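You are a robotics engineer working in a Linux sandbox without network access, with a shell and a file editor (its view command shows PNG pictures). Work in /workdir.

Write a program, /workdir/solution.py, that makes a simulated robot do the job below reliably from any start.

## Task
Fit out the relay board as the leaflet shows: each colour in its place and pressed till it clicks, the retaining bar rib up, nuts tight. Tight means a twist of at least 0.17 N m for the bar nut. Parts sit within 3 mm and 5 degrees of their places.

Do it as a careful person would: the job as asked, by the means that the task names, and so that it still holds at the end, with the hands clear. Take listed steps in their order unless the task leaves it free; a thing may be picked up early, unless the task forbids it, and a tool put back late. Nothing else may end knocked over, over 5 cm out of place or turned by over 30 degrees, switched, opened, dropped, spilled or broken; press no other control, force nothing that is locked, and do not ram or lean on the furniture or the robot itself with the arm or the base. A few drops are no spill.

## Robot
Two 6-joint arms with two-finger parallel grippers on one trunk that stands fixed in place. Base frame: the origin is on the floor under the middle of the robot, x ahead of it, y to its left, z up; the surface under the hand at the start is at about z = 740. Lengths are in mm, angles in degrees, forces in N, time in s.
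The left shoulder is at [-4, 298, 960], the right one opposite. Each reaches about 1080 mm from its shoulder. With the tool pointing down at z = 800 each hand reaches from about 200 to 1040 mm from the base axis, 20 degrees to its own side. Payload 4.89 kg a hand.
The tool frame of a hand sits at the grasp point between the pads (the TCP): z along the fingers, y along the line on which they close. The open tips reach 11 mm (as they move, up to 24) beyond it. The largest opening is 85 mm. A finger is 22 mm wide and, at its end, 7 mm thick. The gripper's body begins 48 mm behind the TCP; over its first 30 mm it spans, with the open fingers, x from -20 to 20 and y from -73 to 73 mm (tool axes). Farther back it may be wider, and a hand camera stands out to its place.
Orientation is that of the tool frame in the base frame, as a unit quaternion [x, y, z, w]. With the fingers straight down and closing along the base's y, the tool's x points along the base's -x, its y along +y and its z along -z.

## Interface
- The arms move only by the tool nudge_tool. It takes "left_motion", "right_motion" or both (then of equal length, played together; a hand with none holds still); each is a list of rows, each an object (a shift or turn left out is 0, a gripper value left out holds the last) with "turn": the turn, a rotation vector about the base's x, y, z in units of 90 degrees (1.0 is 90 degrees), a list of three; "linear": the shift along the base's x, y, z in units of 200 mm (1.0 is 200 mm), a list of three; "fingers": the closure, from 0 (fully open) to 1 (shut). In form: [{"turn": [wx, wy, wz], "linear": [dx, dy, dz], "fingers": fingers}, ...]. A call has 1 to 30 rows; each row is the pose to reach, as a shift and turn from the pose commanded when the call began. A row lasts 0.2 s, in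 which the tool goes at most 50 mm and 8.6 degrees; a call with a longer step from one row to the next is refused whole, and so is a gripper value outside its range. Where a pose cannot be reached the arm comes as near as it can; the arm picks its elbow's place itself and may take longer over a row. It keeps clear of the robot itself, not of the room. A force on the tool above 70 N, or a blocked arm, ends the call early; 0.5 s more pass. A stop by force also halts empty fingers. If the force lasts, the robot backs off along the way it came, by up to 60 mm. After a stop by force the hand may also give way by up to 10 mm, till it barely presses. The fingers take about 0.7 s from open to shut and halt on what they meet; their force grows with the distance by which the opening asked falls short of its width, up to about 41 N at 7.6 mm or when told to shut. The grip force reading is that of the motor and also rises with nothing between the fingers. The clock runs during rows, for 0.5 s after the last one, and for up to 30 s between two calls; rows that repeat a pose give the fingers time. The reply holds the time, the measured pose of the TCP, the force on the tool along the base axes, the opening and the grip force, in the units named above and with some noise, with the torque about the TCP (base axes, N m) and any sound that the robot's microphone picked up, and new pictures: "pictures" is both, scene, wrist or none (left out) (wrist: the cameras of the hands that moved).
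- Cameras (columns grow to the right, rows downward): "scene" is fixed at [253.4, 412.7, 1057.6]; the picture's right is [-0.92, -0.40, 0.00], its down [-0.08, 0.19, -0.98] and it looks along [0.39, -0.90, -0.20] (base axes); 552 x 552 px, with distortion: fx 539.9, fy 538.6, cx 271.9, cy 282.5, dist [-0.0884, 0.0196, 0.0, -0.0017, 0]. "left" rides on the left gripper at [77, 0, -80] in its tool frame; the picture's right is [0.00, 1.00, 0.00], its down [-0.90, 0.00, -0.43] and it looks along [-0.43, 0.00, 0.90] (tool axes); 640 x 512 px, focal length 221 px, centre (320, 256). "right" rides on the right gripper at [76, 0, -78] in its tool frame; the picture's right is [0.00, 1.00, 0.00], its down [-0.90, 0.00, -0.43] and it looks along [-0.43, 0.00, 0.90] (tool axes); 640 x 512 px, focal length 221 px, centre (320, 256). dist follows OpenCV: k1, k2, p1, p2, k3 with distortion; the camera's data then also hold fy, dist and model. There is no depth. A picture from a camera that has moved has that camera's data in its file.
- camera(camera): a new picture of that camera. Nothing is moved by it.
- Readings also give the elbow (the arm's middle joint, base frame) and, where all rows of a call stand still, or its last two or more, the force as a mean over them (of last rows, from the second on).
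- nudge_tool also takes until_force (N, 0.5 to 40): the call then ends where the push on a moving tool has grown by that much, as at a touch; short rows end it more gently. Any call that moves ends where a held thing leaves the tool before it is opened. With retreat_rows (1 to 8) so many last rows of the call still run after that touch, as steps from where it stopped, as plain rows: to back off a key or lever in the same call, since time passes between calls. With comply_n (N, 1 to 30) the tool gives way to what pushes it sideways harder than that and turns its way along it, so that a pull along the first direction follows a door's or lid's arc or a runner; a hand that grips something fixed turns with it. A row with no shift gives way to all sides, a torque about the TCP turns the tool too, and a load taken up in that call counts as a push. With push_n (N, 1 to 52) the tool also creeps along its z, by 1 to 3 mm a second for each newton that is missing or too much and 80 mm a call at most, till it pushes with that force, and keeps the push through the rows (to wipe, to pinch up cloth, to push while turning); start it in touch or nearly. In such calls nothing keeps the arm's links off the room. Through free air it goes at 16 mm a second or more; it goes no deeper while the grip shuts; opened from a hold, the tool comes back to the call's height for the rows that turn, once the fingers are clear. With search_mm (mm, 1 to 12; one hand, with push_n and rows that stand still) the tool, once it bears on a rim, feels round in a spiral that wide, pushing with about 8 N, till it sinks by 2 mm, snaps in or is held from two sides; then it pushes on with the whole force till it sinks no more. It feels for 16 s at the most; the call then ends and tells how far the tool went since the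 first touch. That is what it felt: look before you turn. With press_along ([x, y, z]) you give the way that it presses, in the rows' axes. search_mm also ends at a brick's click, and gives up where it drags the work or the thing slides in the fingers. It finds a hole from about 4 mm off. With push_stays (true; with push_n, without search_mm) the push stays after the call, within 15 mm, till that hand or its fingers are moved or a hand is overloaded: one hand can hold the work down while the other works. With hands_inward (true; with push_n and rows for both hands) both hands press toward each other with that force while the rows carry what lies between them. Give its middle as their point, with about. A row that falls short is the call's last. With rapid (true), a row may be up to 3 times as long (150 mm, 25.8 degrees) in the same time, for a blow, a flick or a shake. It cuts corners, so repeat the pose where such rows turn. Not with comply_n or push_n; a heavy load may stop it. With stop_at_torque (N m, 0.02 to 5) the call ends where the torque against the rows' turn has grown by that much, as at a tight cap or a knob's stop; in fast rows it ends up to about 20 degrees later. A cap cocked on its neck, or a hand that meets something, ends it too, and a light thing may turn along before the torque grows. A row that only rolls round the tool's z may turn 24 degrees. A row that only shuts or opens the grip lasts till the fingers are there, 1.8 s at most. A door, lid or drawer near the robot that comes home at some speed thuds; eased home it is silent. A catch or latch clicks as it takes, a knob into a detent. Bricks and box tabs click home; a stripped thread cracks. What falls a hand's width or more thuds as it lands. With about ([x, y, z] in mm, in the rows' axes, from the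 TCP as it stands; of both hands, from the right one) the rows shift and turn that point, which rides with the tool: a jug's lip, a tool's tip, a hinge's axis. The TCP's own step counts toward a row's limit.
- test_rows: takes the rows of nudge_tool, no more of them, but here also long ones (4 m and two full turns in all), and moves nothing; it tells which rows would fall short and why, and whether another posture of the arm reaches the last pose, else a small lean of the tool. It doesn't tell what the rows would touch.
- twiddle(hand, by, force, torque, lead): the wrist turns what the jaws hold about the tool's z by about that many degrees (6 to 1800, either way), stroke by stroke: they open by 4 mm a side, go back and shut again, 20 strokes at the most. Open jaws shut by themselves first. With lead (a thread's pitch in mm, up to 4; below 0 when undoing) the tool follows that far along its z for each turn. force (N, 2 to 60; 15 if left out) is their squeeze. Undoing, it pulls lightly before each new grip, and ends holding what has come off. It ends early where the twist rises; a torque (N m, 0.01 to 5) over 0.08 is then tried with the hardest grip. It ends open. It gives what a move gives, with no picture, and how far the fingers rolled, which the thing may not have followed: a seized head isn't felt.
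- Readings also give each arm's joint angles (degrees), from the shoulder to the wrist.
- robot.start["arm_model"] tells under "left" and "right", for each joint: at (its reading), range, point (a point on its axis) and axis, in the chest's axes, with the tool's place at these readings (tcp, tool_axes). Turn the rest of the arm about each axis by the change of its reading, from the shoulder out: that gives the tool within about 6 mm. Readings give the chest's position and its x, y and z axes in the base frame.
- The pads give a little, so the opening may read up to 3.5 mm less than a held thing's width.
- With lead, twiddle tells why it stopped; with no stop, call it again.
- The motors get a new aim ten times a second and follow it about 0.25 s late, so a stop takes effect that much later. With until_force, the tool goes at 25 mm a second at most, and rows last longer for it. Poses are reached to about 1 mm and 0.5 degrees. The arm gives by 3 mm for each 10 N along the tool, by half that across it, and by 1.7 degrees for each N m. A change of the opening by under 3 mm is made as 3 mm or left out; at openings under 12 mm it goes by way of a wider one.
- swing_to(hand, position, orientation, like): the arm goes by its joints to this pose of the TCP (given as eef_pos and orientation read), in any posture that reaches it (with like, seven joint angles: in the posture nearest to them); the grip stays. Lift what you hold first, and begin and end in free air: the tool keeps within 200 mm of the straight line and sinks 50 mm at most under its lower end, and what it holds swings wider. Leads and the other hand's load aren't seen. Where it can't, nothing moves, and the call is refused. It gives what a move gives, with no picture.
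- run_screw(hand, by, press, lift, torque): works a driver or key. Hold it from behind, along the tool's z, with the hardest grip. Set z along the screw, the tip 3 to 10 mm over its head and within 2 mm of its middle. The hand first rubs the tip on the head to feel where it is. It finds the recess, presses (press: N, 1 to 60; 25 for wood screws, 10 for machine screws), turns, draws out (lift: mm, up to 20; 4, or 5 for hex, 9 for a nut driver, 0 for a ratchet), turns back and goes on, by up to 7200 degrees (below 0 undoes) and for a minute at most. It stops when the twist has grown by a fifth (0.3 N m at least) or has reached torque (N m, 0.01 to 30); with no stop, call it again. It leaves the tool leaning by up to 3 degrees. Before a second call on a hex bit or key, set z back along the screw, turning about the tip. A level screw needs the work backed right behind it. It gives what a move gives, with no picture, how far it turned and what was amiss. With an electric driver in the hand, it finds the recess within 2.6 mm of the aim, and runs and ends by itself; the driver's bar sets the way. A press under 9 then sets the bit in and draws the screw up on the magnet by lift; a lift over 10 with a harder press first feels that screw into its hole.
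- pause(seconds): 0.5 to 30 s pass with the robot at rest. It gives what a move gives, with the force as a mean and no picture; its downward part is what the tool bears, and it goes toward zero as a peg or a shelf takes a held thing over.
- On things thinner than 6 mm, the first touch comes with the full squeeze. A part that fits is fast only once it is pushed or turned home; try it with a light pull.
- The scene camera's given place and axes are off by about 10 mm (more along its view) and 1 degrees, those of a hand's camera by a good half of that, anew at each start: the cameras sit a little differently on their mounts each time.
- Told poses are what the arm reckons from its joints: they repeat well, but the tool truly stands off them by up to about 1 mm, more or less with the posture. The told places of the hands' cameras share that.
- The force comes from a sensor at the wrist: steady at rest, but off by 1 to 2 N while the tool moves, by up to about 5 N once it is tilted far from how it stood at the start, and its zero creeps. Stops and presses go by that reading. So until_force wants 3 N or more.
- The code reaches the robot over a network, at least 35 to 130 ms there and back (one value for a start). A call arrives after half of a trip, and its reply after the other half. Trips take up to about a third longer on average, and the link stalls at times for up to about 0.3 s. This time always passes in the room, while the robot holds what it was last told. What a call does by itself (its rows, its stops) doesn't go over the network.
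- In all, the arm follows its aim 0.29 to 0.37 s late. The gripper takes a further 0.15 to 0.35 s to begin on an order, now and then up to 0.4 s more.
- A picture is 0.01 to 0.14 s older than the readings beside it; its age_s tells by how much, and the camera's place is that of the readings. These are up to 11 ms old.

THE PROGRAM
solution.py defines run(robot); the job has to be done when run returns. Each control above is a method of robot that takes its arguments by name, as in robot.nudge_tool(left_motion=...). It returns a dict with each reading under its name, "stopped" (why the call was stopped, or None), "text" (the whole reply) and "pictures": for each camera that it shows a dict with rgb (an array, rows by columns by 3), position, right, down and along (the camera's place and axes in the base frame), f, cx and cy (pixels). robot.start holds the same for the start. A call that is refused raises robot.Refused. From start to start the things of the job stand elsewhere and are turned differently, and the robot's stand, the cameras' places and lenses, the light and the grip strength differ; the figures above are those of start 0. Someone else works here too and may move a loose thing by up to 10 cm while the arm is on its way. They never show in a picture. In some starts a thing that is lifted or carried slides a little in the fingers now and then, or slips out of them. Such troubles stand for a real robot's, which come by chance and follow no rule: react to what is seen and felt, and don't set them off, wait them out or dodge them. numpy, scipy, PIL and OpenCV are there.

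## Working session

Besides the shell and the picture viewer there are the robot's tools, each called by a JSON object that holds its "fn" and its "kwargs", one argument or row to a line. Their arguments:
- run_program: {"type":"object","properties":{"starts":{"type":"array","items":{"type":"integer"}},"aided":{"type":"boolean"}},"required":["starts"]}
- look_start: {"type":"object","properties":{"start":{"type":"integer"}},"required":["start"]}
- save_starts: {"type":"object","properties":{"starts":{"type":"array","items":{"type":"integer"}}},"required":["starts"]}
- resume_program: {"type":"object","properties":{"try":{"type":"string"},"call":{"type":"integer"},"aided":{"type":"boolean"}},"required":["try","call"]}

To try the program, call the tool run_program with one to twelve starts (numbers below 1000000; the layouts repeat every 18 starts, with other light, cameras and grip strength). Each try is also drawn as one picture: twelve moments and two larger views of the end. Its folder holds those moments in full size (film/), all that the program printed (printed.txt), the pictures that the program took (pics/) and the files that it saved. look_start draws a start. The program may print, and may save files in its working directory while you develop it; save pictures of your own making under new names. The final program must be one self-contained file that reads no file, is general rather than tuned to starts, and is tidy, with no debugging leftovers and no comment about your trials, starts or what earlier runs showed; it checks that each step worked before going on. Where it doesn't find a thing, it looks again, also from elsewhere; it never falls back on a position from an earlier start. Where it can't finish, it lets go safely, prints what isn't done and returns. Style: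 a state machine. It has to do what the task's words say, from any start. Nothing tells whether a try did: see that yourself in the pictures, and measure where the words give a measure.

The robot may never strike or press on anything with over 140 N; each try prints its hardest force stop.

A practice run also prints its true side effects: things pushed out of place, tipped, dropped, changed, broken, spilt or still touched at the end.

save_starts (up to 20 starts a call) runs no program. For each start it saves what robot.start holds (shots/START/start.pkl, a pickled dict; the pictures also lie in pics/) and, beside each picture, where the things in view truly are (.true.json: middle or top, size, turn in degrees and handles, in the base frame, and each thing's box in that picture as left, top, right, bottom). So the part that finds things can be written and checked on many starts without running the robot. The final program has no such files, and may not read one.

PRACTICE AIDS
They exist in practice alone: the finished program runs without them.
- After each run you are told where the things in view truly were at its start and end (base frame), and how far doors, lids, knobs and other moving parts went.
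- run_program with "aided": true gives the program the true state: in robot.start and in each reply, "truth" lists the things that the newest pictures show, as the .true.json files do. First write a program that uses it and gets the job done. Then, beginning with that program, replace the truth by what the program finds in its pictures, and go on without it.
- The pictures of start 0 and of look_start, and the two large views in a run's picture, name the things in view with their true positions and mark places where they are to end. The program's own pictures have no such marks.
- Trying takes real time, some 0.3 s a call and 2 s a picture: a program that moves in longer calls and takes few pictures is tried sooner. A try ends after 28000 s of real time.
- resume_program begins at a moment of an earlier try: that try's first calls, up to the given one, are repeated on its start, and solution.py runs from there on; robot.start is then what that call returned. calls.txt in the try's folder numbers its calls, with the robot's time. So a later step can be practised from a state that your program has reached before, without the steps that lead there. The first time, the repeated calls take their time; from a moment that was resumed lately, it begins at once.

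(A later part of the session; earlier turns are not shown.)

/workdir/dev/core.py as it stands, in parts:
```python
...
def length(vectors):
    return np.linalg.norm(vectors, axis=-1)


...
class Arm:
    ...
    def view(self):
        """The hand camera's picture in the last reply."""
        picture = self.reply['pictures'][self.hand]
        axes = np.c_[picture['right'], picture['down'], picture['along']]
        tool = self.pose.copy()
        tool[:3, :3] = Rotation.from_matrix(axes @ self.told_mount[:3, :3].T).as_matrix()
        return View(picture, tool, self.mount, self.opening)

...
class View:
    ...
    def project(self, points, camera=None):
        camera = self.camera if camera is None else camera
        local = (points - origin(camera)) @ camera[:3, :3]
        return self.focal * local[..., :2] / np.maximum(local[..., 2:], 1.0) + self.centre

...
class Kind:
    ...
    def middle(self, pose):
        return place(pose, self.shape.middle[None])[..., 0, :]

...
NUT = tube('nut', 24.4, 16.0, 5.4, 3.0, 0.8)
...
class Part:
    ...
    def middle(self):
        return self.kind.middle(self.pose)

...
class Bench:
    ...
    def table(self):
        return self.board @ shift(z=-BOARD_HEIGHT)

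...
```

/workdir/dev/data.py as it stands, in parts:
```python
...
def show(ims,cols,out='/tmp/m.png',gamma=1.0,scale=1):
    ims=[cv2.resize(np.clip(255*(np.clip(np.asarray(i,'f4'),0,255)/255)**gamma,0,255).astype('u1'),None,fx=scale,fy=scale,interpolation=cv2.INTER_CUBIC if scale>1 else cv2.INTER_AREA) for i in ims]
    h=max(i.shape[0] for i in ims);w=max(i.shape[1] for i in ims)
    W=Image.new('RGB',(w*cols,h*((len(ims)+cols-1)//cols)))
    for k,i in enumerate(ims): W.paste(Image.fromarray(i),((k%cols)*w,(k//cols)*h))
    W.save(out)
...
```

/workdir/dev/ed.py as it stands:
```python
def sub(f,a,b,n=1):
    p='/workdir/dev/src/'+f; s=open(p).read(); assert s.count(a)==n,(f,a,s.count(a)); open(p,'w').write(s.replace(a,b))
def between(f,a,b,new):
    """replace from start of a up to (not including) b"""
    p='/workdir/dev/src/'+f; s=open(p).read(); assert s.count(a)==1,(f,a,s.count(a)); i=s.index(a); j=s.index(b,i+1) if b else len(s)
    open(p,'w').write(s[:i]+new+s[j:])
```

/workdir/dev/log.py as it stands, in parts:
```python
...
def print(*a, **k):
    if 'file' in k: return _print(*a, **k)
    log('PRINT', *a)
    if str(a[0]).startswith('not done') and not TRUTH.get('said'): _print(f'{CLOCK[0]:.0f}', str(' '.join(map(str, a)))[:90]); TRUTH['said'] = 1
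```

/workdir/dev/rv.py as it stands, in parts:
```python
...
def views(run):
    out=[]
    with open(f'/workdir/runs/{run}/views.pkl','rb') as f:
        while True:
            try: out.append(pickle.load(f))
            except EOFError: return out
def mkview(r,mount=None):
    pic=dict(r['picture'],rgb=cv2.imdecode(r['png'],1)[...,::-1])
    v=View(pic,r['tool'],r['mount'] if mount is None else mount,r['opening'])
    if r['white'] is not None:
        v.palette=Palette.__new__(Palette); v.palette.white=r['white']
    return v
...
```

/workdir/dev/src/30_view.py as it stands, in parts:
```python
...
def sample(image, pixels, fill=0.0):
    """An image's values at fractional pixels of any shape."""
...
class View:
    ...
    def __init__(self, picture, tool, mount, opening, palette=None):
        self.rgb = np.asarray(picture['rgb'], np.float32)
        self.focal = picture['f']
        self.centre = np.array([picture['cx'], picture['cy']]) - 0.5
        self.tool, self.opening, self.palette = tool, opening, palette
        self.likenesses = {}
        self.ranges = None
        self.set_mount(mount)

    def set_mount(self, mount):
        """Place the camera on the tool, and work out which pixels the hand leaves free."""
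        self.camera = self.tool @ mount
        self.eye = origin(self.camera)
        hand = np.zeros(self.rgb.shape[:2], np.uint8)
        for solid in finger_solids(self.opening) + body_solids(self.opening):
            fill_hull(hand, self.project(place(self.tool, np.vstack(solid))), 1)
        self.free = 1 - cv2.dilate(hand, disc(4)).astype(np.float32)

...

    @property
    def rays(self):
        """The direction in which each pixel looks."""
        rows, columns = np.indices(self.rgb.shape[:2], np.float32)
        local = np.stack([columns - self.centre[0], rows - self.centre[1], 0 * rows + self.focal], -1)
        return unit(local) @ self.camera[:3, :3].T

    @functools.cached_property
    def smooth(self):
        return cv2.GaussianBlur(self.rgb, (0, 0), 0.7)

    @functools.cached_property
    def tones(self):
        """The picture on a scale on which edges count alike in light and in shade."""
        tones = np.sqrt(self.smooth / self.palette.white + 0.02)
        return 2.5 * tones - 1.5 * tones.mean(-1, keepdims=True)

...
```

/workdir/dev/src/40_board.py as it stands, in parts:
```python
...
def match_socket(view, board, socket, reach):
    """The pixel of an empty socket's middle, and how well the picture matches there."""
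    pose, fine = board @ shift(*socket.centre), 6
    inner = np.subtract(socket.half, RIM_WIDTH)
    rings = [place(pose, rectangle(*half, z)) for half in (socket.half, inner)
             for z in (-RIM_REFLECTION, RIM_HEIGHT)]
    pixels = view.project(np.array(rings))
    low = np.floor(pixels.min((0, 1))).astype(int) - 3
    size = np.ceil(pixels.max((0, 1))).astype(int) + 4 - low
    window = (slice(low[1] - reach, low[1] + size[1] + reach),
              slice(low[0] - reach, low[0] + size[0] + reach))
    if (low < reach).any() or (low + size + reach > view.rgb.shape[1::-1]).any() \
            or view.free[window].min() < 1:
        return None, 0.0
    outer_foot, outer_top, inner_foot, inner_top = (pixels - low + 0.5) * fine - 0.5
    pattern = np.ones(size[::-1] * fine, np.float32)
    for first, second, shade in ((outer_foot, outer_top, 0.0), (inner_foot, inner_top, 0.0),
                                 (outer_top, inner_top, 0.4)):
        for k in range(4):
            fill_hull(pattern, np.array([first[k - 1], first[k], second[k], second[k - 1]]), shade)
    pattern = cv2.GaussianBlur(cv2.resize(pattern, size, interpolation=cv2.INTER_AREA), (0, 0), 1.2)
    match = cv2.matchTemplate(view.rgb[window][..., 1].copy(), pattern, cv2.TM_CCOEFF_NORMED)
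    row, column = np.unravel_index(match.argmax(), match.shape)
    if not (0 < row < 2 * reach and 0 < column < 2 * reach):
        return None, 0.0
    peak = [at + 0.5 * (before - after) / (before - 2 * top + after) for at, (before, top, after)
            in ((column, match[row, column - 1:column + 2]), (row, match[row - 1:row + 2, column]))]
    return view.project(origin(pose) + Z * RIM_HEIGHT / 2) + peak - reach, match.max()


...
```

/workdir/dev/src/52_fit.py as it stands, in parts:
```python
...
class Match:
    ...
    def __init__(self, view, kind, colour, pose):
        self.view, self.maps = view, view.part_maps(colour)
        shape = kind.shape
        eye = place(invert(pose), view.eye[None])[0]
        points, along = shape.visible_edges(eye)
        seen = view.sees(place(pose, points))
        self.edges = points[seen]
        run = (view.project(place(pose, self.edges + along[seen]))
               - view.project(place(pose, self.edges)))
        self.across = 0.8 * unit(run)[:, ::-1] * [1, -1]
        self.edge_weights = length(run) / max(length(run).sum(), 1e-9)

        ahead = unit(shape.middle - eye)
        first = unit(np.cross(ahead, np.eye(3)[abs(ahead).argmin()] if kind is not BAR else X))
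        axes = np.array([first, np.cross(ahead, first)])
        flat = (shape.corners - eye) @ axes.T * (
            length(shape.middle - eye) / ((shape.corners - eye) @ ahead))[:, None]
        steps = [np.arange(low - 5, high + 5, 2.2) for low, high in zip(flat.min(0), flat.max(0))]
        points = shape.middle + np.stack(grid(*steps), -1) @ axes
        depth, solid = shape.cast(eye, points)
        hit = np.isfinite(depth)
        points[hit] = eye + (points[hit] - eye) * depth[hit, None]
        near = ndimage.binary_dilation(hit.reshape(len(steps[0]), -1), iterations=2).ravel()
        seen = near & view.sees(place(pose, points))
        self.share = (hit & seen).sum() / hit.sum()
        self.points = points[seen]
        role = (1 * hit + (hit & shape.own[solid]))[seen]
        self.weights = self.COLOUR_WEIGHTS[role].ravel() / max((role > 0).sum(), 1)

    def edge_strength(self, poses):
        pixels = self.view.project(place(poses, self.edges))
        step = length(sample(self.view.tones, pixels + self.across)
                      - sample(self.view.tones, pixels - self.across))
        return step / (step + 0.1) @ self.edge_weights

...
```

```bash
cd /workdir; cat dev/src/80_job.py; cat dev/log.py dev/stress.py
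```

```text
# --------------------------------------------------------------------------- the state machine

PUSH = {RELAY: 32, FUSE: 32, TERMINAL: 32, PILLAR: 12, BAR: 12, NUT: 8}     # N
NUT_LEAD = 1.0
NUT_TORQUE = 0.33        # N m asked of the wrist, which leaves well over the 0.17 that is due
SETBACKS = 14            # allowed for each step


class Job:
    """Each state is a method that does its share and returns the next state, or None."""

    def __init__(self, robot):
        self.robot = robot
        self.arms = [Arm(robot, hand) for hand in ('right', 'left')]
        self.overviews = [arm.view() for arm in self.arms]
        self.ruled_out = []      # places that seemed to hold what was sought, and did not
        self.views = []
        self.todo = leaflet()
        self.bench = self.arm = self.part = self.plan = None
        self.setbacks = self.vain_searches = 0

    def run(self):
        state = self.find_board
        while state:
            try:
                state = state()
            except (Trouble, self.robot.Refused) as trouble:
                print(f'{state.__name__}: {trouble}')
                state = self.after_setback(state)
        for step in self.todo:
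            print('not done:', step)

    def after_setback(self, state):
        self.setbacks += 1
        if state == self.withdraw:
            return None
        if self.setbacks > SETBACKS:
            return self.withdraw
        return self.recover if self.bench and self.bench.parts else self.find_board

    @property
    def step(self):
        return self.todo[0]

    @property
    def goal(self):
        return self.bench.board @ self.step.place

    @property
    def doubt(self):
        """How far a sighting's rating may fall short; it grows while a part cannot be found."""
        return min(0.2 + 0.07 * self.vain_searches, 0.45)

    @property
    def holding(self):
        return -4 < self.arm.opening - self.plan.width < 2.5

    @property
    def height(self):
        """How far the held part is above its target."""
        return origin(self.arm.pose)[2] - origin(self.plan.target @ self.plan.grip)[2]

    # getting to know the bench

    def find_board(self):
        """Find the board in the hands' pictures, going toward the likeliest place until sure."""
        for _ in range(8):
            board, match = guess_board(self.overviews, (650, 0), 750, TABLE_LEVEL + BOARD_HEIGHT, 5.0,
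                                       self.ruled_out)
            self.arms.sort(key=lambda arm: length(origin(board) - arm.shoulder))
            arm = self.arms[0]
            way = np.r_[origin(board)[:2], TABLE_LEVEL + 340] - origin(arm.pose)
            far = length(way[:2]) > 110
            way[:2] *= 110 / max(length(way[:2]), 110)
            if match < 0.7 and far and arm.solve(shift(*way) @ arm.pose)[1]:
                self.overviews.append(arm.move(shift(*way) @ arm.pose, 30, look=True))
            elif match < 0.55:
                self.ruled_out.append(origin(board))
            else:
                self.arm = arm
                self.bench = Bench(arm, board @ turn(Z, 180 * (board[:3, 0] @ origin(board) < 0)))
                return self.park_other_arm
        raise Trouble('the board is not in sight')

    def park_other_arm(self):
        """Draw the arm that is farther from the board out of the way."""
        idle, space = self.arms[1], self.bench.space()
        for x, y in ((380, 420), (330, 330), (380, 200)):
            parked = shift(x, -y * idle.side, TABLE_LEVEL + 310) @ DOWN
            way = route(idle, space, idle.pose, parked, [FULL_OPENING])
            if way is not None:
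                idle.follow(way)
                break
        return self.confirm_board

    def confirm_board(self):
        """Make sure of the board by its sockets."""
        bench = self.bench
        for yaw in (0, 60, -60):
            for view in bench.look_at(origin(bench.board), 260, yaw):
                guess, _ = guess_board([view], origin(bench.board), 190, origin(bench.board)[2], 2.0)
                board, sockets = best_fit(board_in_view(view, guess @ turn(Z, angle)) for angle in (0, 180))
                if sockets >= 5:
                    bench.board, self.views = board, [view]
                    return self.calibrate_camera
                self.overviews.append(view)
        self.ruled_out.append(origin(bench.board))
        raise Trouble('that is not the board')

    def calibrate_camera(self):
        """Find how the camera sits on the hand, by looking at the sockets from all sides."""
        bench, boards = self.bench, [self.bench.board]
        for yaw, pitch in ((-80, 20), (-140, 0), (0, 22), (0, -20), (80, 20), (130, 0)):
            for view in bench.look_at(origin(bench.board), 205, yaw, pitch):
                board, sockets = board_in_view(view, bench.board, 14)
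                if sockets >= 4:
                    self.views.append(view)
                    boards.append(board)
        if len(boards) < 3:
            raise Trouble('too few views show the sockets')
        self.arm.mount, bench.board = calibrate(self.views, boards, self.arm.mount)
        return self.map_table

    def map_table(self):
        """Look the table over, feel its level, and find the parts."""
        bench, arm = self.bench, self.arm
        views = self.views + bench.look_over()
        bench.draw_map(views)
        level = self.feel_table() + BOARD_HEIGHT
        arm.mount, bench.board = calibrate(views, [bench.board] * len(views), arm.mount, level)
        bench.draw_map(views)
        bench.take_stock(views)
        self.views, self.ruled_out = [], []
        return self.choose

    def feel_table(self):
        """The table's level, by a touch of the shut fingers on a bare spot near the board."""
        bench, arm, space = self.bench, self.arm, self.bench.space()
        x, y, yaw = grid(np.arange(-200.0, 180, 10), np.arange(-300.0, 300, 10), (0, 90, -90))
        tools = bench.table @ shift(x, y, tip_reach(0) + 2) @ turn(Z, yaw) @ DOWN
        room, inland = space.room(origin(tools)[:, None])
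        costs = np.hypot(x, y) + abs(yaw) / 3 + 300 * ramp(np.minimum(room, inland - 20), 32, 12)
        for k in admitted(costs, lambda some: Planner(arm, space, None).takes(tools[some], 0, ROOMY)):
            bench.go(hover(tools[k]), 1, look=False)
            arm.feel(hover(tools[k], 5), 4, 6)
            met = arm.feel(hover(tools[k], -8), 0.5, 3.5)
            level = origin(arm.pose)[2] - tip_reach(0)
            arm.move(hover(tools[k]))
            if met and abs(level - bench.level) < 4:
                return level
        return bench.level

    # choosing and finding the next part

    def choose(self):
        """Decide which part to take next, and how."""
        self.part = None
        if not self.todo:
            return self.withdraw
        bench, step = self.bench, self.step
        parts = [part for part in bench.loose if (part.kind, part.colour) == (step.kind, step.colour)]
        parts.sort(key=lambda part: length(part.middle - origin(self.goal)))
        if not parts:
            return self.search
        circuit = footprint(rectangle(*CIRCUIT_HALF))
        on_board = [part for part in bench.loose if (bench.outline(part, 0) & circuit).any()]
        choices = [(part, self.goal if part in parts else None) for part in on_board or parts]
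        for part, goal in choices:
            if (part.flat or part.views) and self.adopt(part, goal, (ROOMY, NARROW)):
                return self.approach
            if not part.views:
                self.part = part
                return self.study
        for part, goal in choices:
            if self.adopt(part, goal, (TIGHT,)):
                return self.approach
        self.part = choices[0][0]
        return self.make_room

    def adopt(self, part, goal, rooms, away_from=None):
        """Make a plan for a part, and tell whether there is one."""
        self.part, planner = part, self.bench.planner(part)
        if away_from:
            planner.space.open_top = planner.space.open_top & ~self.bench.around(away_from.middle, 110)
        for pose in part.kind.readings(part.pose):
            self.plan = planner.plan(pose, goal, rooms)
            if self.plan:
                part.pose = pose
                return True
        return False

    def make_room(self):
        """Move the nearest neighbour away from a part that the hand cannot get at."""
        bench, hemmed = self.bench, self.part
        near = [part for part in bench.loose
                if part is not hemmed and (bench.outline(part, 0) & bench.around(hemmed.middle, 110)).any()]
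        for part in sorted(near, key=lambda part: length(part.middle - hemmed.middle)):
            if self.adopt(part, None, (ROOMY, NARROW, TIGHT), hemmed):
                return self.approach if part.flat or part.views else self.study
        self.part = hemmed
        raise Trouble(f'there is no way to take the {hemmed}')

    def study(self):
        """Look at the part closely from three sides, and fit it afresh."""
        bench, part, ground = self.bench, self.part, self.bench.ground()
        part.views = bench.screen(bench.look_round(part.middle, 240 if part.kind is BAR else 195))
        if not part.views:
            raise Trouble(f'the {part} cannot be looked at')
        if part.kind is BAR:
            pose, rating = fit_bar(part.views, part.pose, ground)
        else:
            sighting = (part.views, part.kind, part.colour)
            pose, rating = fit_flat(*sighting, np.r_[part.middle[:2], bench.level])
            slanted = best_fit([fit_freely(*sighting, part.middle, ground),
                                refine_freely(*sighting, part.pose, 2, 8, ground)])
            part.flat = rating > slanted[1] - 0.07 and ground.depth(place(pose, part.kind.shape.probes)) < 1
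            pose, rating = (pose, rating) if part.flat else slanted
        if rating < part.kind.rating - self.doubt:
            self.ruled_out.append(part.middle)
            raise Trouble(f'the {part} is not where it seemed to be')
        part.pose = pose
        return self.choose

    def search(self):
        """Look for a part round where it was last known to be, and then all over the table."""
        bench, lost = self.bench, self.part
        if lost in bench.loose:
            bench.forget(lost)
        sought, self.part = lost or self.step, None
        if not bench.missing()[sought.kind, sought.colour]:
            return self.choose
        where = bench.map.open_top.copy()
        for spot in self.ruled_out[-3:]:
            where &= ~bench.around(spot, 12)
        if lost:
            spot = np.r_[lost.middle[:2], bench.level + BOARD_HEIGHT]
            if bench.retrieve(bench.look_round(spot, 250), lost.kind, lost.colour,
                              where & bench.around(spot, 190), self.doubt):
                return self.choose
        yaw = (0, 50, -50)[self.vain_searches % 3]
        if bench.retrieve(bench.look_over(yaw) + bench.look_round(origin(bench.board), 230),
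                          sought.kind, sought.colour, where, self.doubt):
            return self.choose
        self.vain_searches += 1
        self.ruled_out = []
        raise Trouble(f'the {sought.colour} {sought.kind.name} is not to be seen')

    # handling a part

    def approach(self):
        """Go above the grip, and make sure by a picture that the part lies as it should."""
        bench, part, plan = self.bench, self.part, self.plan
        views = bench.screen([bench.go(hover(part.pose @ plan.grip), plan.opening)])
        if part.flat:
            pose, _ = refine_flat(views, part.kind, part.colour, part.pose, 2, 4)
        else:
            pose, _ = refine_freely(views + part.views, part.kind, part.colour, part.pose, 1, 2.5, bench.ground())
        match = Match(views[0], part.kind, part.colour, pose)
        if match.share > 0.3 and match(pose) < part.kind.rating - (0.15 if part.flat else self.doubt + 0.1):
            raise Trouble(f'the {part} is not where it was')
        moved, part.pose = part.offset(pose), pose
        if moved > 6 or not bench.planner(part).takes((pose @ plan.grip)[None], plan.width,
                                                      (plan.room[0], TIGHT[1]))[0]:
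            self.setbacks += 1
            return self.choose if self.setbacks <= SETBACKS else self.withdraw
        return self.take

    def take(self):
        """Come down round the part, shut the fingers and lift."""
        arm, part, plan = self.arm, self.part, self.plan
        tool = part.pose @ plan.grip
        arm.move(hover(tool, HOVER - 8), 6)
        arm.feel(tool, 2.5, 5)
        miss = place(invert(tool), origin(arm.pose)[None])[0]
        if length(miss) > 3.5:
            raise Trouble(f'the fingers met something beside the {part}')
        arm.set_fingers(0)
        if not self.holding:
            opening = arm.opening
            arm.set_fingers(plan.opening)
            raise Trouble(f'the fingers shut to {opening:.0f} mm, not on the {part}')
        plan.grip = plan.grip @ shift(miss[0], 0, miss[2])
        self.bench.pick_up(part)
        arm.move(hover(tool), 8)
        return self.carry

    def carry(self):
        """Bring the part above its target, and see whether it has slid in the fingers."""
        bench, arm, part, plan = self.bench, self.arm, self.part, self.plan
        height = max(HOVER, self.step.entry + 20) if plan.final else HOVER
        view = bench.go(shift(z=height) @ plan.target @ plan.grip,
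                        load=place(invert(plan.grip), part.kind.shape.surface))
        if not self.holding:
            raise Trouble(f'the {part} has left the fingers')
        part.pose = arm.pose @ invert(plan.grip)
        pose, rating = refine([view], part.kind, part.colour, part.pose, (2, 0, 2, 0, 4, 0), arm.pose)
        return self.fit if plan.final else self.set_down

    def set_down(self):
        """Lower the part till it touches the table, and let go."""
        arm, plan = self.arm, self.plan
        tool = plan.target @ plan.grip
        if arm.feel(shift(z=8) @ tool, 4, 6):
            raise Trouble('the spot on the table is not free')
        if not arm.feel(shift(z=-6) @ tool, 0.5, 3):
            raise Trouble(f'the {self.part} did not touch the table')
        self.let_go(plan.target, ROOMY[0], False)
        return self.choose

    def let_go(self, pose, gap, fitted):
        self.arm.set_fingers(self.plan.width + 2 * gap)
        self.bench.put_down(pose, fitted)
        return self.arm.move(shift(z=HOVER) @ self.arm.pose, 10, look=fitted)

    def fit(self):
        """Feel the part into its socket or over its studs, and press it home."""
        arm, kind, plan, entry = self.arm, self.part.kind, self.plan, self.step.entry
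        tool = plan.target @ plan.grip
        plug = entry == RIM_HEIGHT
        arm.sounds.clear()
        for search in (3, 5):
            if not arm.feel(shift(z=entry + 6) @ tool, 4, 6):
                arm.feel(shift(z=entry - 8) @ tool, 0.6, 4)
            on_stud = not plug and self.height < entry - 4
            if on_stud and self.height < entry - 7 and kind is not NUT:
                arm.feel(shift(z=-2) @ tool, 2, 4)
            if not on_stud or kind is not NUT and self.height > 2:
                arm.press(PUSH[kind], search)
            if not self.holding:
                raise Trouble(f'the {self.part} has left the fingers')
            if kind is NUT and self.height < entry - 3:
                return self.tighten
            if self.height < 6 and (not plug or any('snap' in sound for sound in arm.sounds)):
                return self.check
            arm.move(shift(z=entry + 8 - self.height) @ arm.pose, 5)
        raise Trouble(f'the {self.step} did not go home')

    def tighten(self):
        """Run the nut down its stud until the twist rises; take it off again if it will not seat."""
        tight = any(self.arm.twiddle(1080, NUT_TORQUE, NUT_LEAD) for _ in range(4))
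        if tight and self.height < 2.5:
            return self.check
        for _ in range(4):
            if not self.holding:
                self.arm.twiddle(-1080, 2 * NUT_TORQUE, -NUT_LEAD)
        raise Trouble('the nut did not seat')

    def check(self):
        """Let go, and make sure by pictures that the part stays in its place."""
        bench, part = self.bench, self.part

        def in_place(views):
            pose, rating = refine_flat(bench.screen(views, part), part.kind, part.colour, part.pose, 1, 0, 5)
            return rating > 0.5 and part.offset(pose) < 5

        view = self.let_go(self.plan.target, IN_SOCKET[0] + 2 * (part.kind is NUT), True)
        bench.notice(view)
        if not in_place([view]) and not in_place(bench.look_round(part.middle, 210)):
            part.fitted = False
            raise Trouble(f'the {self.step} has not stayed there')
        print('done:', self.todo.pop(0))
        self.part, self.ruled_out = None, []
        self.setbacks = self.vain_searches = 0
        return self.choose

    # setbacks

    def recover(self):
        """Back off after a setback, and go on from how things are then."""
        bench, arm = self.bench, self.arm
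        arm.read(self.robot.pause(seconds=1))
        if bench.held and not self.holding:
            self.part.pose = arm.pose @ invert(self.plan.grip)
            bench.forget(self.part)
        rise = max(bench.level + 110 - origin(arm.pose)[2], 0)
        if rise > 1:
            arm.move(hover(arm.pose, rise), 8)
        if self.part and self.part.fitted:
            self.todo.pop(0)
            self.part = None
        return self.put_aside if bench.held else self.search if self.todo else self.withdraw

    def put_aside(self):
        """Find a spot on the table for a part that cannot go where it was meant to."""
        bench, part, plan = self.bench, self.part, self.plan
        if not plan.final:
            taken = footprint(place(invert(bench.table) @ plan.target, part.kind.shape.corners), 15)
            bench.map.heights[taken] = PILLAR.size[2]
        upright = abs(plan.target[2, 2]) > 0.9
        target = bench.planner(part).spot(upright, plan.grip, plan.width, self.arm.pose)
        if target is None:
            raise Trouble(f'there is no spot for the {part}')
        plan.target, plan.final = target, False
        return self.carry

    def withdraw(self):
        """Let go of anything that is still held, on whatever is below it, and take the hand away."""
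        bench, arm = self.bench, self.arm
        if bench is None:
            return None
        if bench.held:
            arm.feel(shift(z=bench.level - origin(arm.pose)[2]) @ arm.pose, 4, 4)
            self.let_go(arm.pose @ invert(self.plan.grip), NARROW[0], False)
        bench.look_at(origin(bench.board), 330)
        return None


def run(robot):
    Job(robot).run()


# ---- development logging
import pickle, time, traceback
np.set_printoptions(precision=1, suppress=True, linewidth=200)
LOG = open('log.txt', 'w')
SHOTS = []
CLOCK = [0.0]
STATE, JOB, TRUTH = [''], [None], {}
def log(*a):
    print(f'{CLOCK[0]:7.1f}', *a, file=LOG, flush=True)
_read = Arm.read
def read(self, reply):
    r = _read(self, reply)
    CLOCK[0] = reply.get('clock', 0)
    extra = [l[:200] for l in reply.get('text', '').split('\n') if l and not l.startswith(('left', 'right', 'chest', 'clock', 'pictures', 'truth'))]
    if reply is not self.robot.start: Arm.calls = getattr(Arm, 'calls', 0) + 1
    if extra and reply is not self.robot.start: log('      .', origin(self.pose), 'op', self.opening, 'F', reply[self.hand + '_contact_force'], extra)
    return r
Arm.read = read
_view = Arm.view
def view(self):
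    v = _view(self)
    ok, jpg = cv2.imencode('.png', np.asarray(self.reply['pictures'][self.hand]['rgb'])[..., ::-1])
    pic = {k: w for k, w in self.reply['pictures'][self.hand].items() if k != 'rgb'}
    v.number = len(SHOTS); SHOTS.append(0)
    job = JOB[0]; b = job and job.bench
    TRUTH['now'] = self.reply.get('truth') or []
    with open('views.pkl', 'ab') as f:
        pickle.dump(dict(n=v.number, png=jpg, picture=pic, tool=v.tool, opening=v.opening, mount=self.mount, state=STATE[0], clock=CLOCK[0], truth=self.reply.get('truth'),
            part=job and job.part and (job.part.kind.name, job.part.colour, job.part.pose), plan=job and job.plan and dict(vars(job.plan)),
            parts=b and [(p.kind.name, p.colour, p.pose, p.flat, p.fitted, p is b.held) for p in b.parts], step=job and job.todo and (job.step.kind.name, job.step.colour),
            board=b and b.board, white=b and b.palette and b.palette.white), f)
    return v
Arm.view = view
def true_err(kind, colour, pose):
    key = {'bar': 'retaining', 'nut': 'bar nut', 'pillar': 'pillar'}.get(kind.name, f'{colour} {kind.name}')
    ts = [t for t in TRUTH.get('now', []) if key in t['name'] and 'centre' in t]
    if not ts or pose is None: return ''
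    mid = kind.middle(pose); t = min(ts, key=lambda t: length(mid - t['centre']))
    return f"err {mid - t['centre']}"
_refine = refine
def refine(views, kind, colour, pose, spread, axes=np.eye(4), *a, **k):
    p, r = _refine(views, kind, colour, pose, spread, axes, *a, **k)
    if STATE[0] in ('approach', 'carry', 'check'):
        log(f'   refine {STATE[0]} {kind.name} v{views[0].number} {r:.2f} shift', (kind.middle(p) - kind.middle(pose)) @ axes[:3, :3], 'turn', turn_between(pose, p) @ axes[:3, :3], true_err(kind, colour, p))
    return p, r
def spy(name):
    fn = globals()[name]
    def f(*a):
        p, r = fn(*a)
        if STATE[0] in ('search', 'study'):
            kind, colour = (BAR, 'metal') if 'bar' in name else (a[2], a[3]) if 'stray' in name else (a[1], a[2])
            if p is not None and not (STATE[0] == 'search' and name.startswith('fit')): log(f'   {name} {colour} {kind.name} v{a[0][0].number} {r:.2f} at', place(invert(JOB[0].bench.table), kind.middle(p)[None])[0], f'z-row {p[2, :3].round(2).tolist()}', true_err(kind, colour, p))
        return p, r
    globals()[name] = f
for _n in ('find_stray', 'find_bar', 'fit_bar', 'fit_flat', 'fit_freely'): spy(_n)
def wrap_state(name):
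    fn = getattr(Job, name)
    @functools.wraps(fn)
    def state(self, *a):
        JOB[0] = self; STATE[0] = name; t0 = time.process_time()
        try:
            nxt = fn(self, *a)
        except Exception as e:
            log(name, 'RAISED', repr(e)[:100], 'call', getattr(Arm, 'calls', 0))
            if not isinstance(e, (Trouble, self.robot.Refused)): log(traceback.format_exc())
            if name == 'make_room' and self.bench.map:
                b = self.bench
                pickle.dump(dict(map=vars(b.map), board=b.board, hand=self.arm.hand, mount=self.arm.mount, pose=self.arm.pose, clutter=b.clutter, parts=[(p.kind.name, p.colour, p.pose, p.flat, p.fitted, p is self.part) for p in b.parts]), open('stuck.pkl', 'wb'))
            raise
        info = ''
        if name in ('choose', 'make_room', 'put_aside') and self.plan and self.part and nxt in (self.approach, self.carry):
            p = self.plan; T = invert(self.bench.table)
            info = f'{self.part} at {place(T, self.part.middle[None])[0].round()} up {self.part.pose[2,2]:.1f} w{p.width:.0f} gap{p.room[0]:.0f} lean {lean(self.part.pose @ p.grip):.0f}>{lean(p.target @ p.grip):.0f} ' + ('FINAL' if p.final else f'to {origin(T @ p.target)[:2].round()} up {p.target[2,2]:.0f}')
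        elif name == 'map_table':
            info = f'board {origin(self.bench.board)} {heading(self.bench.board):.2f} mount {origin(self.arm.mount)} parts {len(self.bench.parts)}'
        elif name == 'study': info = f'flat {self.part.flat}'
        elif name == 'fit': info = f'{self.part} off {(origin(self.arm.pose) - origin(self.plan.target @ self.plan.grip)) @ self.arm.pose[:3, :3]}'
        elif name == 'tighten': info = f'height {self.height:.1f}'
        elif self.arm: info = f'{origin(self.arm.pose)} op {self.arm.opening}'
        log(name, info, f'[{time.process_time() - t0:.1f}s #{getattr(Arm, "calls", 0)}]')
        return nxt
    setattr(Job, name, state)
for _n, _f in list(vars(Job).items()):
    if callable(_f) and _f.__doc__ and _n not in ('feel_table', 'run', 'let_go', 'adopt', 'seen', 'in_hand'): wrap_state(_n)
_print = print
def print(*a, **k):
    if 'file' in k: return _print(*a, **k)
    log('PRINT', *a)
    if str(a[0]).startswith('not done') and not TRUTH.get('said'): _print(f'{CLOCK[0]:.0f}', str(' '.join(map(str, a)))[:90]); TRUTH['said'] = 1


# ---- development: drop parts on the board on purpose
RNG = np.random.default_rng(int(abs(time.time() * 1000)) % 100000)
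DROPPED = set()
CHANCE = {'relay': 0.3, 'fuse': 0.4, 'terminal': 0.4, 'pillar': 0.5, 'bar': 0.6, 'nut': 0.5}
_carry = Job.carry
def carry(self):
    bench, arm, part, plan = self.bench, self.arm, self.part, self.plan
    if plan.final and id(self.step) not in DROPPED:
        DROPPED.add(id(self.step))
        if RNG.random() < CHANCE[part.kind.name]:
            goal = shift(z=max(HOVER, self.step.entry + 20)) @ plan.target @ plan.grip
            way = route(arm, bench.space(), arm.pose, goal, [round(arm.opening)], place(invert(plan.grip), part.kind.shape.surface))
            if way is not None:
                local = place(invert(bench.board), origin(way))
                over = np.flatnonzero((abs(local[:, 0]) < 90) & (abs(local[:, 1]) < 140))
                k = max(int(RNG.choice(over)) - 1, 1)
                if k > 20: arm.follow(way[:k - 10]); way, k = way[k - 10:], 10
                poses = list(way[:k + 4]) + [way[:k + 4][-1]] * 2
                rows = [{'linear': ((origin(p) - origin(arm.pose)) / 200).tolist(), 'turn': (turn_between(arm.pose, p) / 90).tolist(), 'fingers': 1.0 if n < k else closure(plan.width + 10)} for n, p in enumerate(poses)]
                arm.read(self.robot.nudge_tool(**{arm.hand + '_motion': rows}))
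                log('DROP', part, 'at', place(invert(bench.table), origin(arm.pose)[None])[0])
                raise Trouble('dropped on purpose')
    return _carry(self)
carry.__name__ = 'carry'
Job.carry = carry
SETBACKS = 7
_after = Job.after_setback
def after(self, state):
    if self.setbacks >= SETBACKS and self.bench and self.bench.parts and not self.bench.held and len(self.todo) > 1 and self.step.kind not in (PILLAR, BAR):
        log('SKIP', self.todo.pop(0)); _print('skipped a step')
        self.bench.parts = [p for p in self.bench.parts if p.fitted or p.flat or p.kind is BAR]
        self.setbacks = self.vain_searches = 0; self.part = None
    return _after(self, state)
Job.after_setback = after
```

```bash
cd /workdir; dev/build.sh; cat dev/det.py dev/rv.py dev/dbg.py dev/ed.py dev/lg.sh dev/data.py; ls runs; du -sh runs data shots
```

```text
from dbg import *
for s in map(int,sys.argv[1:]):
    d=loadp(s); d['board']=d['board']@shift(z=2.1)
    robot=types.SimpleNamespace(start=pickle.load(open(f'/workdir/shots/{s}/start.pkl','rb')))
    b=Bench(Arm(robot,d['hand']),d['board']); vs=[v for v in d['views'] if v.tag in('board','survey')]
    t0=time.time(); b.draw_map(vs); b.take_stock(vs); out=[]
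    for p in b.parts:
        ts=[t for t in d['truth'] if kind_of(t['name'])==(p.kind,p.colour)]
        e=min(length((p.middle-t['centre'])[:2]) for t in ts)
        if e>2.5: out.append(f'{p} {e:.1f}')
    print(s,len(b.parts),out,round(time.time()-t0),flush=True)
from data import *
import types
def views(run):
    out=[]
    with open(f'/workdir/runs/{run}/views.pkl','rb') as f:
        while True:
            try: out.append(pickle.load(f))
            except EOFError: return out
def mkview(r,mount=None):
    pic=dict(r['picture'],rgb=cv2.imdecode(r['png'],1)[...,::-1])
    v=View(pic,r['tool'],r['mount'] if mount is None else mount,r['opening'])
    if r['white'] is not None:
        v.palette=Palette.__new__(Palette); v.palette.white=r['white']
    return v
def mkarm(s,hand='right'):
    return Arm(types.SimpleNamespace(start=pickle.load(open(f'/workdir/shots/{s%18}/start.pkl','rb'))),hand)
KINDS={k.name:k for k in (RELAY,FUSE,TERMINAL,PILLAR,NUT,BAR)}
from data import *
import sys,types
def setup(s,key='map0'):
    e=pickle.load(open(f'/workdir/data/det{s}.pkl','rb'))
    robot=types.SimpleNamespace(start=pickle.load(open(f'/workdir/shots/{s}/start.pkl','rb')))
    arm=Arm(robot,e['hand']); arm.mount=load(s)['mount']; b=Bench(arm,e['board']); b.map=e[key]
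    arm.pose=b.board@shift(z=200)@DOWN
    for n,ps in e['res'].items(): b.parts+=[Part(*kind_of(n),p) for p in ps]
    return arm,b,robot
if __name__=='__main__':
    for s in (6,9,17):
        arm,b,_=setup(s); bar=b.parts[0]; L=invert(b.table)@bar.pose
        print(s,origin(L),L[:3,:3],'low',place(L,BAR.shape.corners)[:,2].min(), [ (t['centre'],t['size'],t['yaw']) for t in load(s)['truth'] if 'retain' in t['name']])
    arm,b,robot=setup(2)
    print(origin(b.board),arm.shoulder)
    for p in b.parts: print(p.kind.name,p.colour,p.middle,length((p.middle-arm.shoulder)[:2]).round(),length((p.middle-Arm(robot,'right').shoulder)[:2]).round())
def sub(f,a,b,n=1):
    p='/workdir/dev/src/'+f; s=open(p).read(); assert s.count(a)==n,(f,a,s.count(a)); open(p,'w').write(s.replace(a,b))
def between(f,a,b,new):
    """replace from start of a up to (not including) b"""
    p='/workdir/dev/src/'+f; s=open(p).read(); assert s.count(a)==1,(f,a,s.count(a)); i=s.index(a); j=s.index(b,i+1) if b else len(s)
    open(p,'w').write(s[:i]+new+s[j:])
#!/bin/bash
# lg.sh run from to : compact log
awk -v a=${2:-0} -v b=${3:-99999} '$1+0>=a && $1+0<=b' /workdir/runs/$1/log.txt | sed -E "s/'hardest press[^']*', 'stops so far: [0-9]+'(, )?//; s/; the commanded pose.*//; s/stopped in row [0-9]+ \((right|left) hand\): //; s/the force on the tool changed by as much as was asked/TOUCH/; s/it sank and bears again, or is held from two sides/SANK/; s/the (right|left) tool went since the first touch/went/; s/ +/ /g; s/\[[0-9.]+s (#[0-9]+)\]/\1/; s/\[ /[/g; s/ \]/]/g; s/\. / /g; s/\.\]/]/g" | grep -v '\[\]$' | grep -av "PRINT\|^ *[0-9.]* \(approach\|take\|carry\|recover\|search\|check\|set_down\|choose\) \[" | cut -c1-${W:-150}
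import sys, glob, pickle, time; sys.path.insert(0,'/workdir/dev')
from core import *
from PIL import Image
np.set_printoptions(precision=2,suppress=True,linewidth=170)
def load(s):
    f=sorted(glob.glob(f'/workdir/data/{s}.pkl'))[-1]
    d=pickle.load(open(f,'rb'))
    d['views']=[]
    for sh in d['shots']:
        v=View(sh['picture'],sh['tool'],d['mount'],sh['opening']); v.tag=sh['tag']; d['views'].append(v)
    return d
def show(ims,cols,out='/tmp/m.png',gamma=1.0,scale=1):
    ims=[cv2.resize(np.clip(255*(np.clip(np.asarray(i,'f4'),0,255)/255)**gamma,0,255).astype('u1'),None,fx=scale,fy=scale,interpolation=cv2.INTER_CUBIC if scale>1 else cv2.INTER_AREA) for i in ims]
    h=max(i.shape[0] for i in ims);w=max(i.shape[1] for i in ims)
    W=Image.new('RGB',(w*cols,h*((len(ims)+cols-1)//cols)))
    for k,i in enumerate(ims): W.paste(Image.fromarray(i),((k%cols)*w,(k//cols)*h))
    W.save(out)
def loadp(s,dz=0):
    d=load(s); p=Palette([v for v in d['views'] if v.tag=='board'],d['board']); d['palette']=p
    for v in d['views']: v.palette=p
    return d
def kind_of(name):
    w=name.split()
    if name=='retaining bar': return BAR,'metal'
    if name=='bar nut': return NUT,'black'
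    if name=='pillar': return PILLAR,'white'
    return {'relay':RELAY,'fuse':FUSE,'terminal':TERMINAL}[w[1]],w[0]
def overlay(v,kind,pose,r=34,S=4):
    c=v.project(place(pose,kind.shape.middle[None]))[0]; lo=np.round(c).astype(int)-r
    im=cv2.resize(np.pad(v.rgb,((400,400),(400,400),(0,0)))[lo[1]+400:lo[1]+400+2*r,lo[0]+400:lo[0]+400+2*r],None,fx=S,fy=S,interpolation=cv2.INTER_CUBIC)
    pts,_=kind.shape.visible_edges(place(invert(pose),v.eye[None])[0])
    for q in (v.project(place(pose,pts))-lo+0.5)*S-0.5: cv2.circle(im,tuple(np.round(q).astype(int).tolist()),1,(255,0,255),-1)
    return im
def best_views(views,c,n=3,maxd=330):
    c=np.asarray(c,float)
    ring=c+circle(22,sides=6)
    vs=[v for v in views if v.sees(ring).all() and length(v.eye-c)<maxd]
    vs.sort(key=lambda v:length(v.eye-c)*(1+length(v.eye[:2]-c[:2])/300))
    return vs[:n]
002_start1
003_start0
004_start0
006_start0
007_start0
008_start15
008_start2
008_start7
009_start0
009_start1
009_start10
009_start11
009_start12
009_start13
009_start3
009_start4
009_start5
009_start6
009_start8
009_start9
010_start14
010_start16
010_start17
011_start0
012_start0
013_start0
014_start0
015_start0
015_start15
015_start2
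016_start0
017_start109
017_start111
017_start112
017_start113
017_start114
017_start117
017_start119
017_start123
017_start124
017_start125
2.6G	runs
799M	data
97M	shots
```

```bash
cd /workdir; cat > /tmp/e.py <<'EOF'
import sys; sys.path.insert(0,'/workdir/dev')
from ed import *
sub('30_view.py',"""        self.rgb = np.asarray(picture['rgb'], np.float32)
""","""        self.pixels = np.asarray(picture['rgb'], np.uint8)
""")
sub('30_view.py',"""        self.likenesses = {}
""","")
sub('30_view.py',"hand = np.zeros(self.rgb.shape[:2], np.uint8)","hand = np.zeros(self.pixels.shape[:2], np.uint8)")
sub('30_view.py',"np.indices(self.rgb.shape[:2], np.float32)","np.indices(self.free.shape, np.float32)")
between('30_view.py',"    @functools.cached_property\n    def smooth",None,'''    @property
    def rgb(self):
        return self.pixels.astype(np.float32)

    @property
    def smooth(self):
        return cv2.GaussianBlur(self.rgb, (0, 0), 0.7)

    @functools.lru_cache(6)
    def tones(self):
        """The picture on a scale on which edges count alike in light and in shade."""
        tones = np.sqrt(self.smooth / self.palette.white + 0.02)
        return 2.5 * tones - 1.5 * tones.mean(-1, keepdims=True)

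    @functools.lru_cache(24)
    def likeness(self, colour):
        return self.palette.likeness(self.smooth, colour).astype(np.float32)

    @functools.lru_cache(6)
    def part_maps(self, colour):
        """How much each pixel looks like a colour, and how little like the table."""
        return cv2.merge([self.likeness(colour), 1 - self.likeness('table')])
''')
sub('52_fit.py',"self.view, self.maps = view, view.part_maps(colour)","self.view, self.maps, self.tones = view, view.part_maps(colour), view.tones()")
sub('52_fit.py',"""        step = length(sample(self.view.tones, pixels + self.across)
                      - sample(self.view.tones, pixels - self.across))""","""        step = length(sample(self.tones, pixels + self.across) - sample(self.tones, pixels - self.across))""")
sub('40_board.py',"view.rgb.shape[1::-1]","view.free.shape[::-1]")
sub('40_board.py',"view.rgb[window][..., 1].copy()","np.float32(view.pixels[window][..., 1])")
EOF
python3 /tmp/e.py; dev/build.sh; cat dev/py; /usr/bin/time -v dev/py dev/det.py 0 2>&1 | grep -E "Maximum res|^0|Elapsed"; cat dev/plan_test.py;  /usr/bin/time -v dev/py dev/plan_test.py 0 2>&1 | grep -E "Maximum res|^0|Elapsed"
```

```text
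#!/bin/bash
OMP_NUM_THREADS=1 OPENBLAS_NUM_THREADS=1 PYTHONPATH=/workdir/dev:$PYTHONPATH exec python3 "$@"
from data import *
import sys,types
for s in map(int,sys.argv[1:]):
    e=pickle.load(open(f'/workdir/data/det{s}.pkl','rb'))
    robot=types.SimpleNamespace(start=pickle.load(open(f'/workdir/shots/{s}/start.pkl','rb')))
    arm=Arm(robot,e['hand']); arm.mount=load(s)['mount']; b=Bench(arm,e['board']); b.map=e['map0']
    arm.pose=b.board@shift(z=200)@DOWN
    for n,ps in e['res'].items(): b.parts+=[Part(*kind_of(n),p) for p in ps]
    out=[];t0=time.time()
    def go(pose,ops,load=None,without=None):
        w=route(arm,b.space(),arm.pose,pose,ops,load)
        if w is None: out.append('NOWAY'); pickle.dump((arm.pose,pose,ops,load,b.space().heights),open(f'/tmp/noway{s}_{len(out)}.pkl','wb'))
        arm.pose=pose; return 0 if w is None else len(w)
    def do(part,plan):
        tool=part.pose@plan.grip
        n=go(hover(tool),[plan.opening]); b.pick_up(part)
        n+=go(shift(z=max(48,step.entry+20) if plan.final else 48)@plan.target@plan.grip,[plan.width],place(invert(plan.grip),part.kind.shape.surface))
        b.held=None; part.pose=plan.target; part.fitted=plan.final
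        tag={ROOMY:'',NARROW:'n',TIGHT:'T'}[plan.room]
        if plan.final: out.append('F'+tag)
        else: out.append(f"{'S' if abs(plan.target[2,2])>.9 else 'L'}{tag}({lean(tool):.0f},{lean(plan.target@plan.grip):.0f},w{plan.width:.0f})")
        if n>60: out.append(f'[{n}]')
    bar=[p for p in b.parts if p.kind is BAR][0]; d=loadp(s); bar.pose=fit_bar(views_of(d["views"],bar.middle,4,110),bar.pose,b.ground())[0]
    if (b.outline(bar,0)&footprint(rectangle(*CIRCUIT_HALF))).any():
        plan=Planner(arm,b.space(bar),BAR).plan(bar.pose,None,(ROOMY,NARROW,TIGHT))
        out.append('bar aside:')
        if plan: do(bar,plan)
        else: out.append('NONE')
    for step in leaflet():
        out.append('|'+step.kind.name[0])
        for k in range(4):
            cands=[p for p in b.parts if p.kind is step.kind and p.colour==step.colour and not p.fitted]
            cands.sort(key=lambda p:length(p.middle-origin(arm.pose)))
            for rooms in ((ROOMY,NARROW),(TIGHT,)):
                for part in cands:
                    plan=Planner(arm,b.space(part),part.kind).plan(part.pose,b.board@step.place,rooms)
                    if plan: break
                if plan: break
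            if not plan:
                out.append(f'NONE@{place(invert(b.table),part.middle[None])[0].round()}'); part.fitted=True; b.map.heights[b.outline(part,8)]=0; part.pose=b.board@step.place; break
            do(part,plan)
            if plan.final: break
    print(s,' '.join(out),round(time.time()-t0),flush=True)
```

```bash
cd /workdir; cat > dev/t8.py <<'EOF'
from rv import *
ims=[]
for run in ('017_start111','017_start117','017_start124'):
    for r in views(run):
        if r['part'] and r['part'][0]=='nut' and r['state'] in('approach','study','carry'):
            ts=[t for t in r['truth'] or [] if t['name'].startswith('bar nut')]
            if not ts: continue
            mid=NUT.middle(r['part'][2]); t=min(ts,key=lambda t:length(mid-t['centre']))
            v=mkview(r); c=v.project(np.array([t['centre']]))[0]
            lo=np.round(c).astype(int)-32
            im=cv2.resize(np.pad(v.rgb,((400,400),(400,400),(0,0)))[lo[1]+400:lo[1]+464,lo[0]+400:lo[0]+464],None,fx=3,fy=3,interpolation=cv2.INTER_CUBIC)
            cv2.putText(im,f"{run[-3:]} {r['n']} {r['state'][:4]} t{t.get('tilt')}",(2,12),0,0.42,(255,0,0),1)
            ims.append(im)
print(len(ims)); print(t)
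show(ims[:48],8,gamma=0.7)
EOF
dev/py dev/t8.py
```

```text
56
{'name': 'bar nut', 'centre': [672.0, -418.0, 860.0], 'size': [25.0, 25.0, 16.0], 'yaw': 144.0, 'tilt': 2, 'foot_top_z': [852.0, 869.0]}
```

View /tmp/m.png

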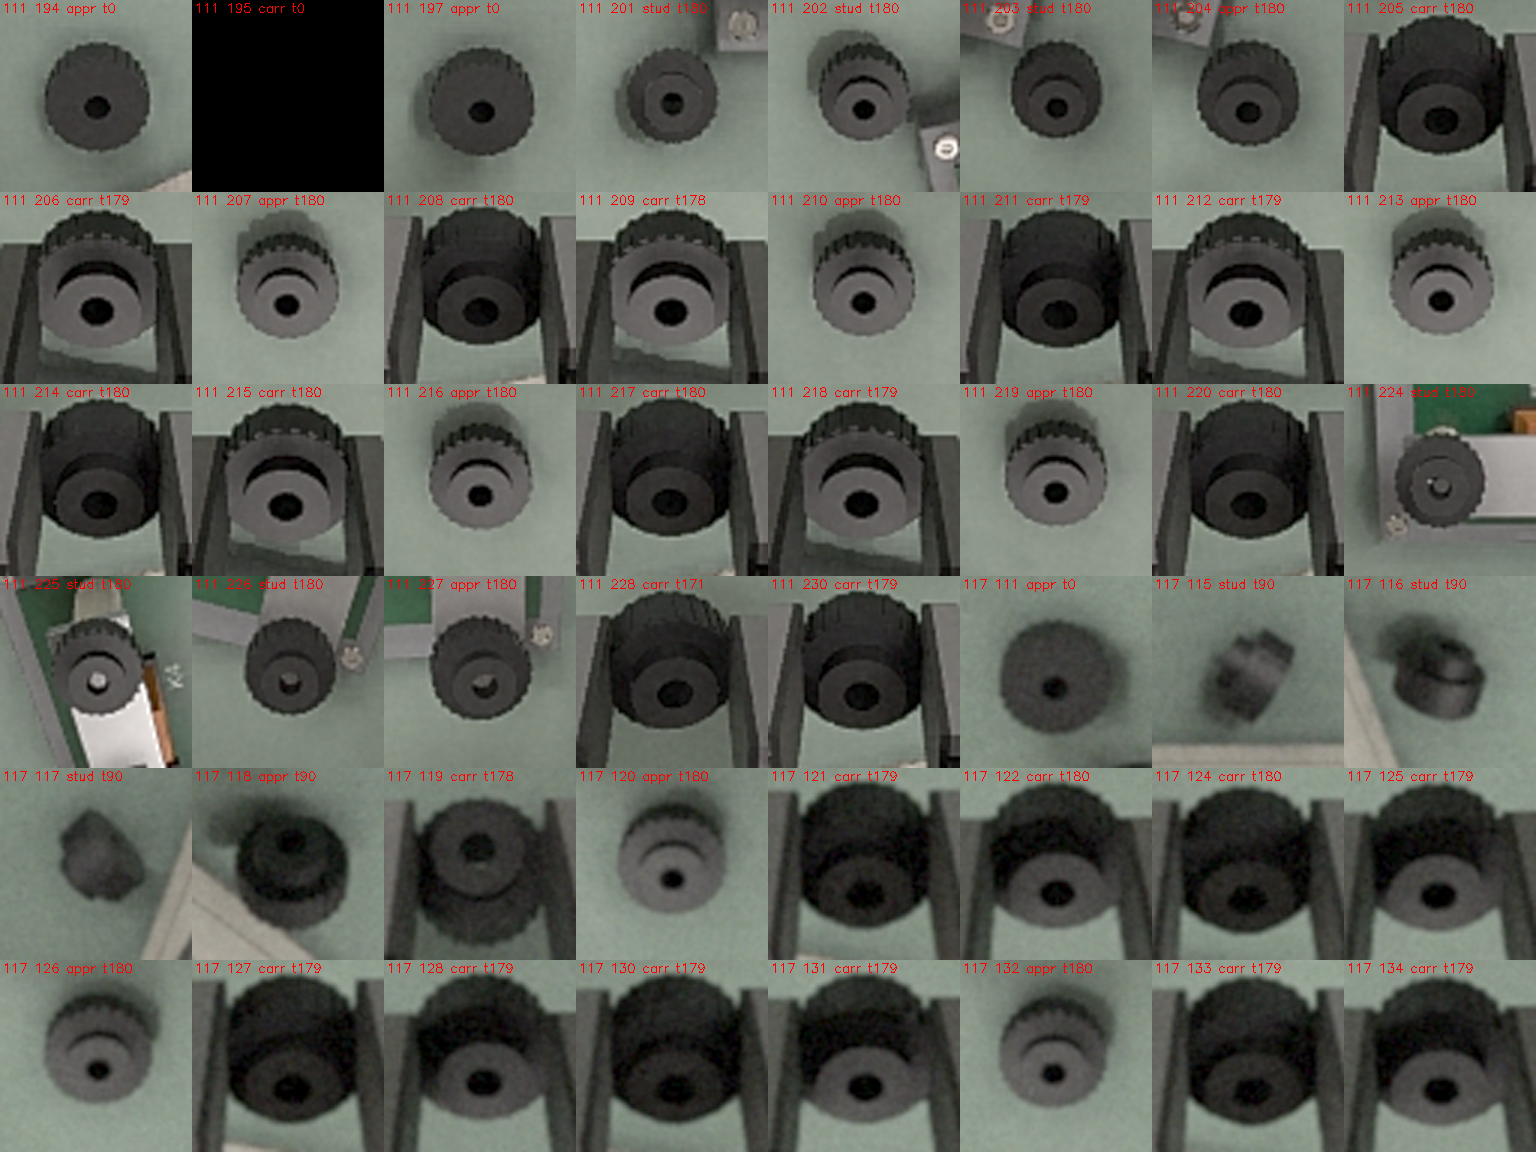

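```bash
cd /workdir; cat > dev/mem.py <<'EOF'
import sys,resource,runpy
sys.argv=sys.argv[1:]; runpy.run_path(sys.argv[0],run_name='__main__'); print('peak MB',resource.getrusage(0).ru_maxrss//1024)
EOF
dev/py dev/mem.py dev/det.py 0 & dev/py dev/mem.py dev/plan_test.py 0; wait
```

```text
0 16 ['black nut 2.6'] 27
peak MB 315
0 |r S(30,60,w28) F |r S(30,60,w28) F |r S(40,50,w28) F |r S(30,60,w28) F |f S(25,65,w25) F |f S(25,65,w25) F |f S(25,65,w25) F |t S(25,65,w23) F |t L(0,0,w23) S(25,65,w23) F |t L(0,0,w24) S(25,65,w23) F |t S(35,55,w23) F |p F |p F |b F |n F |n F 30
peak MB 372
```

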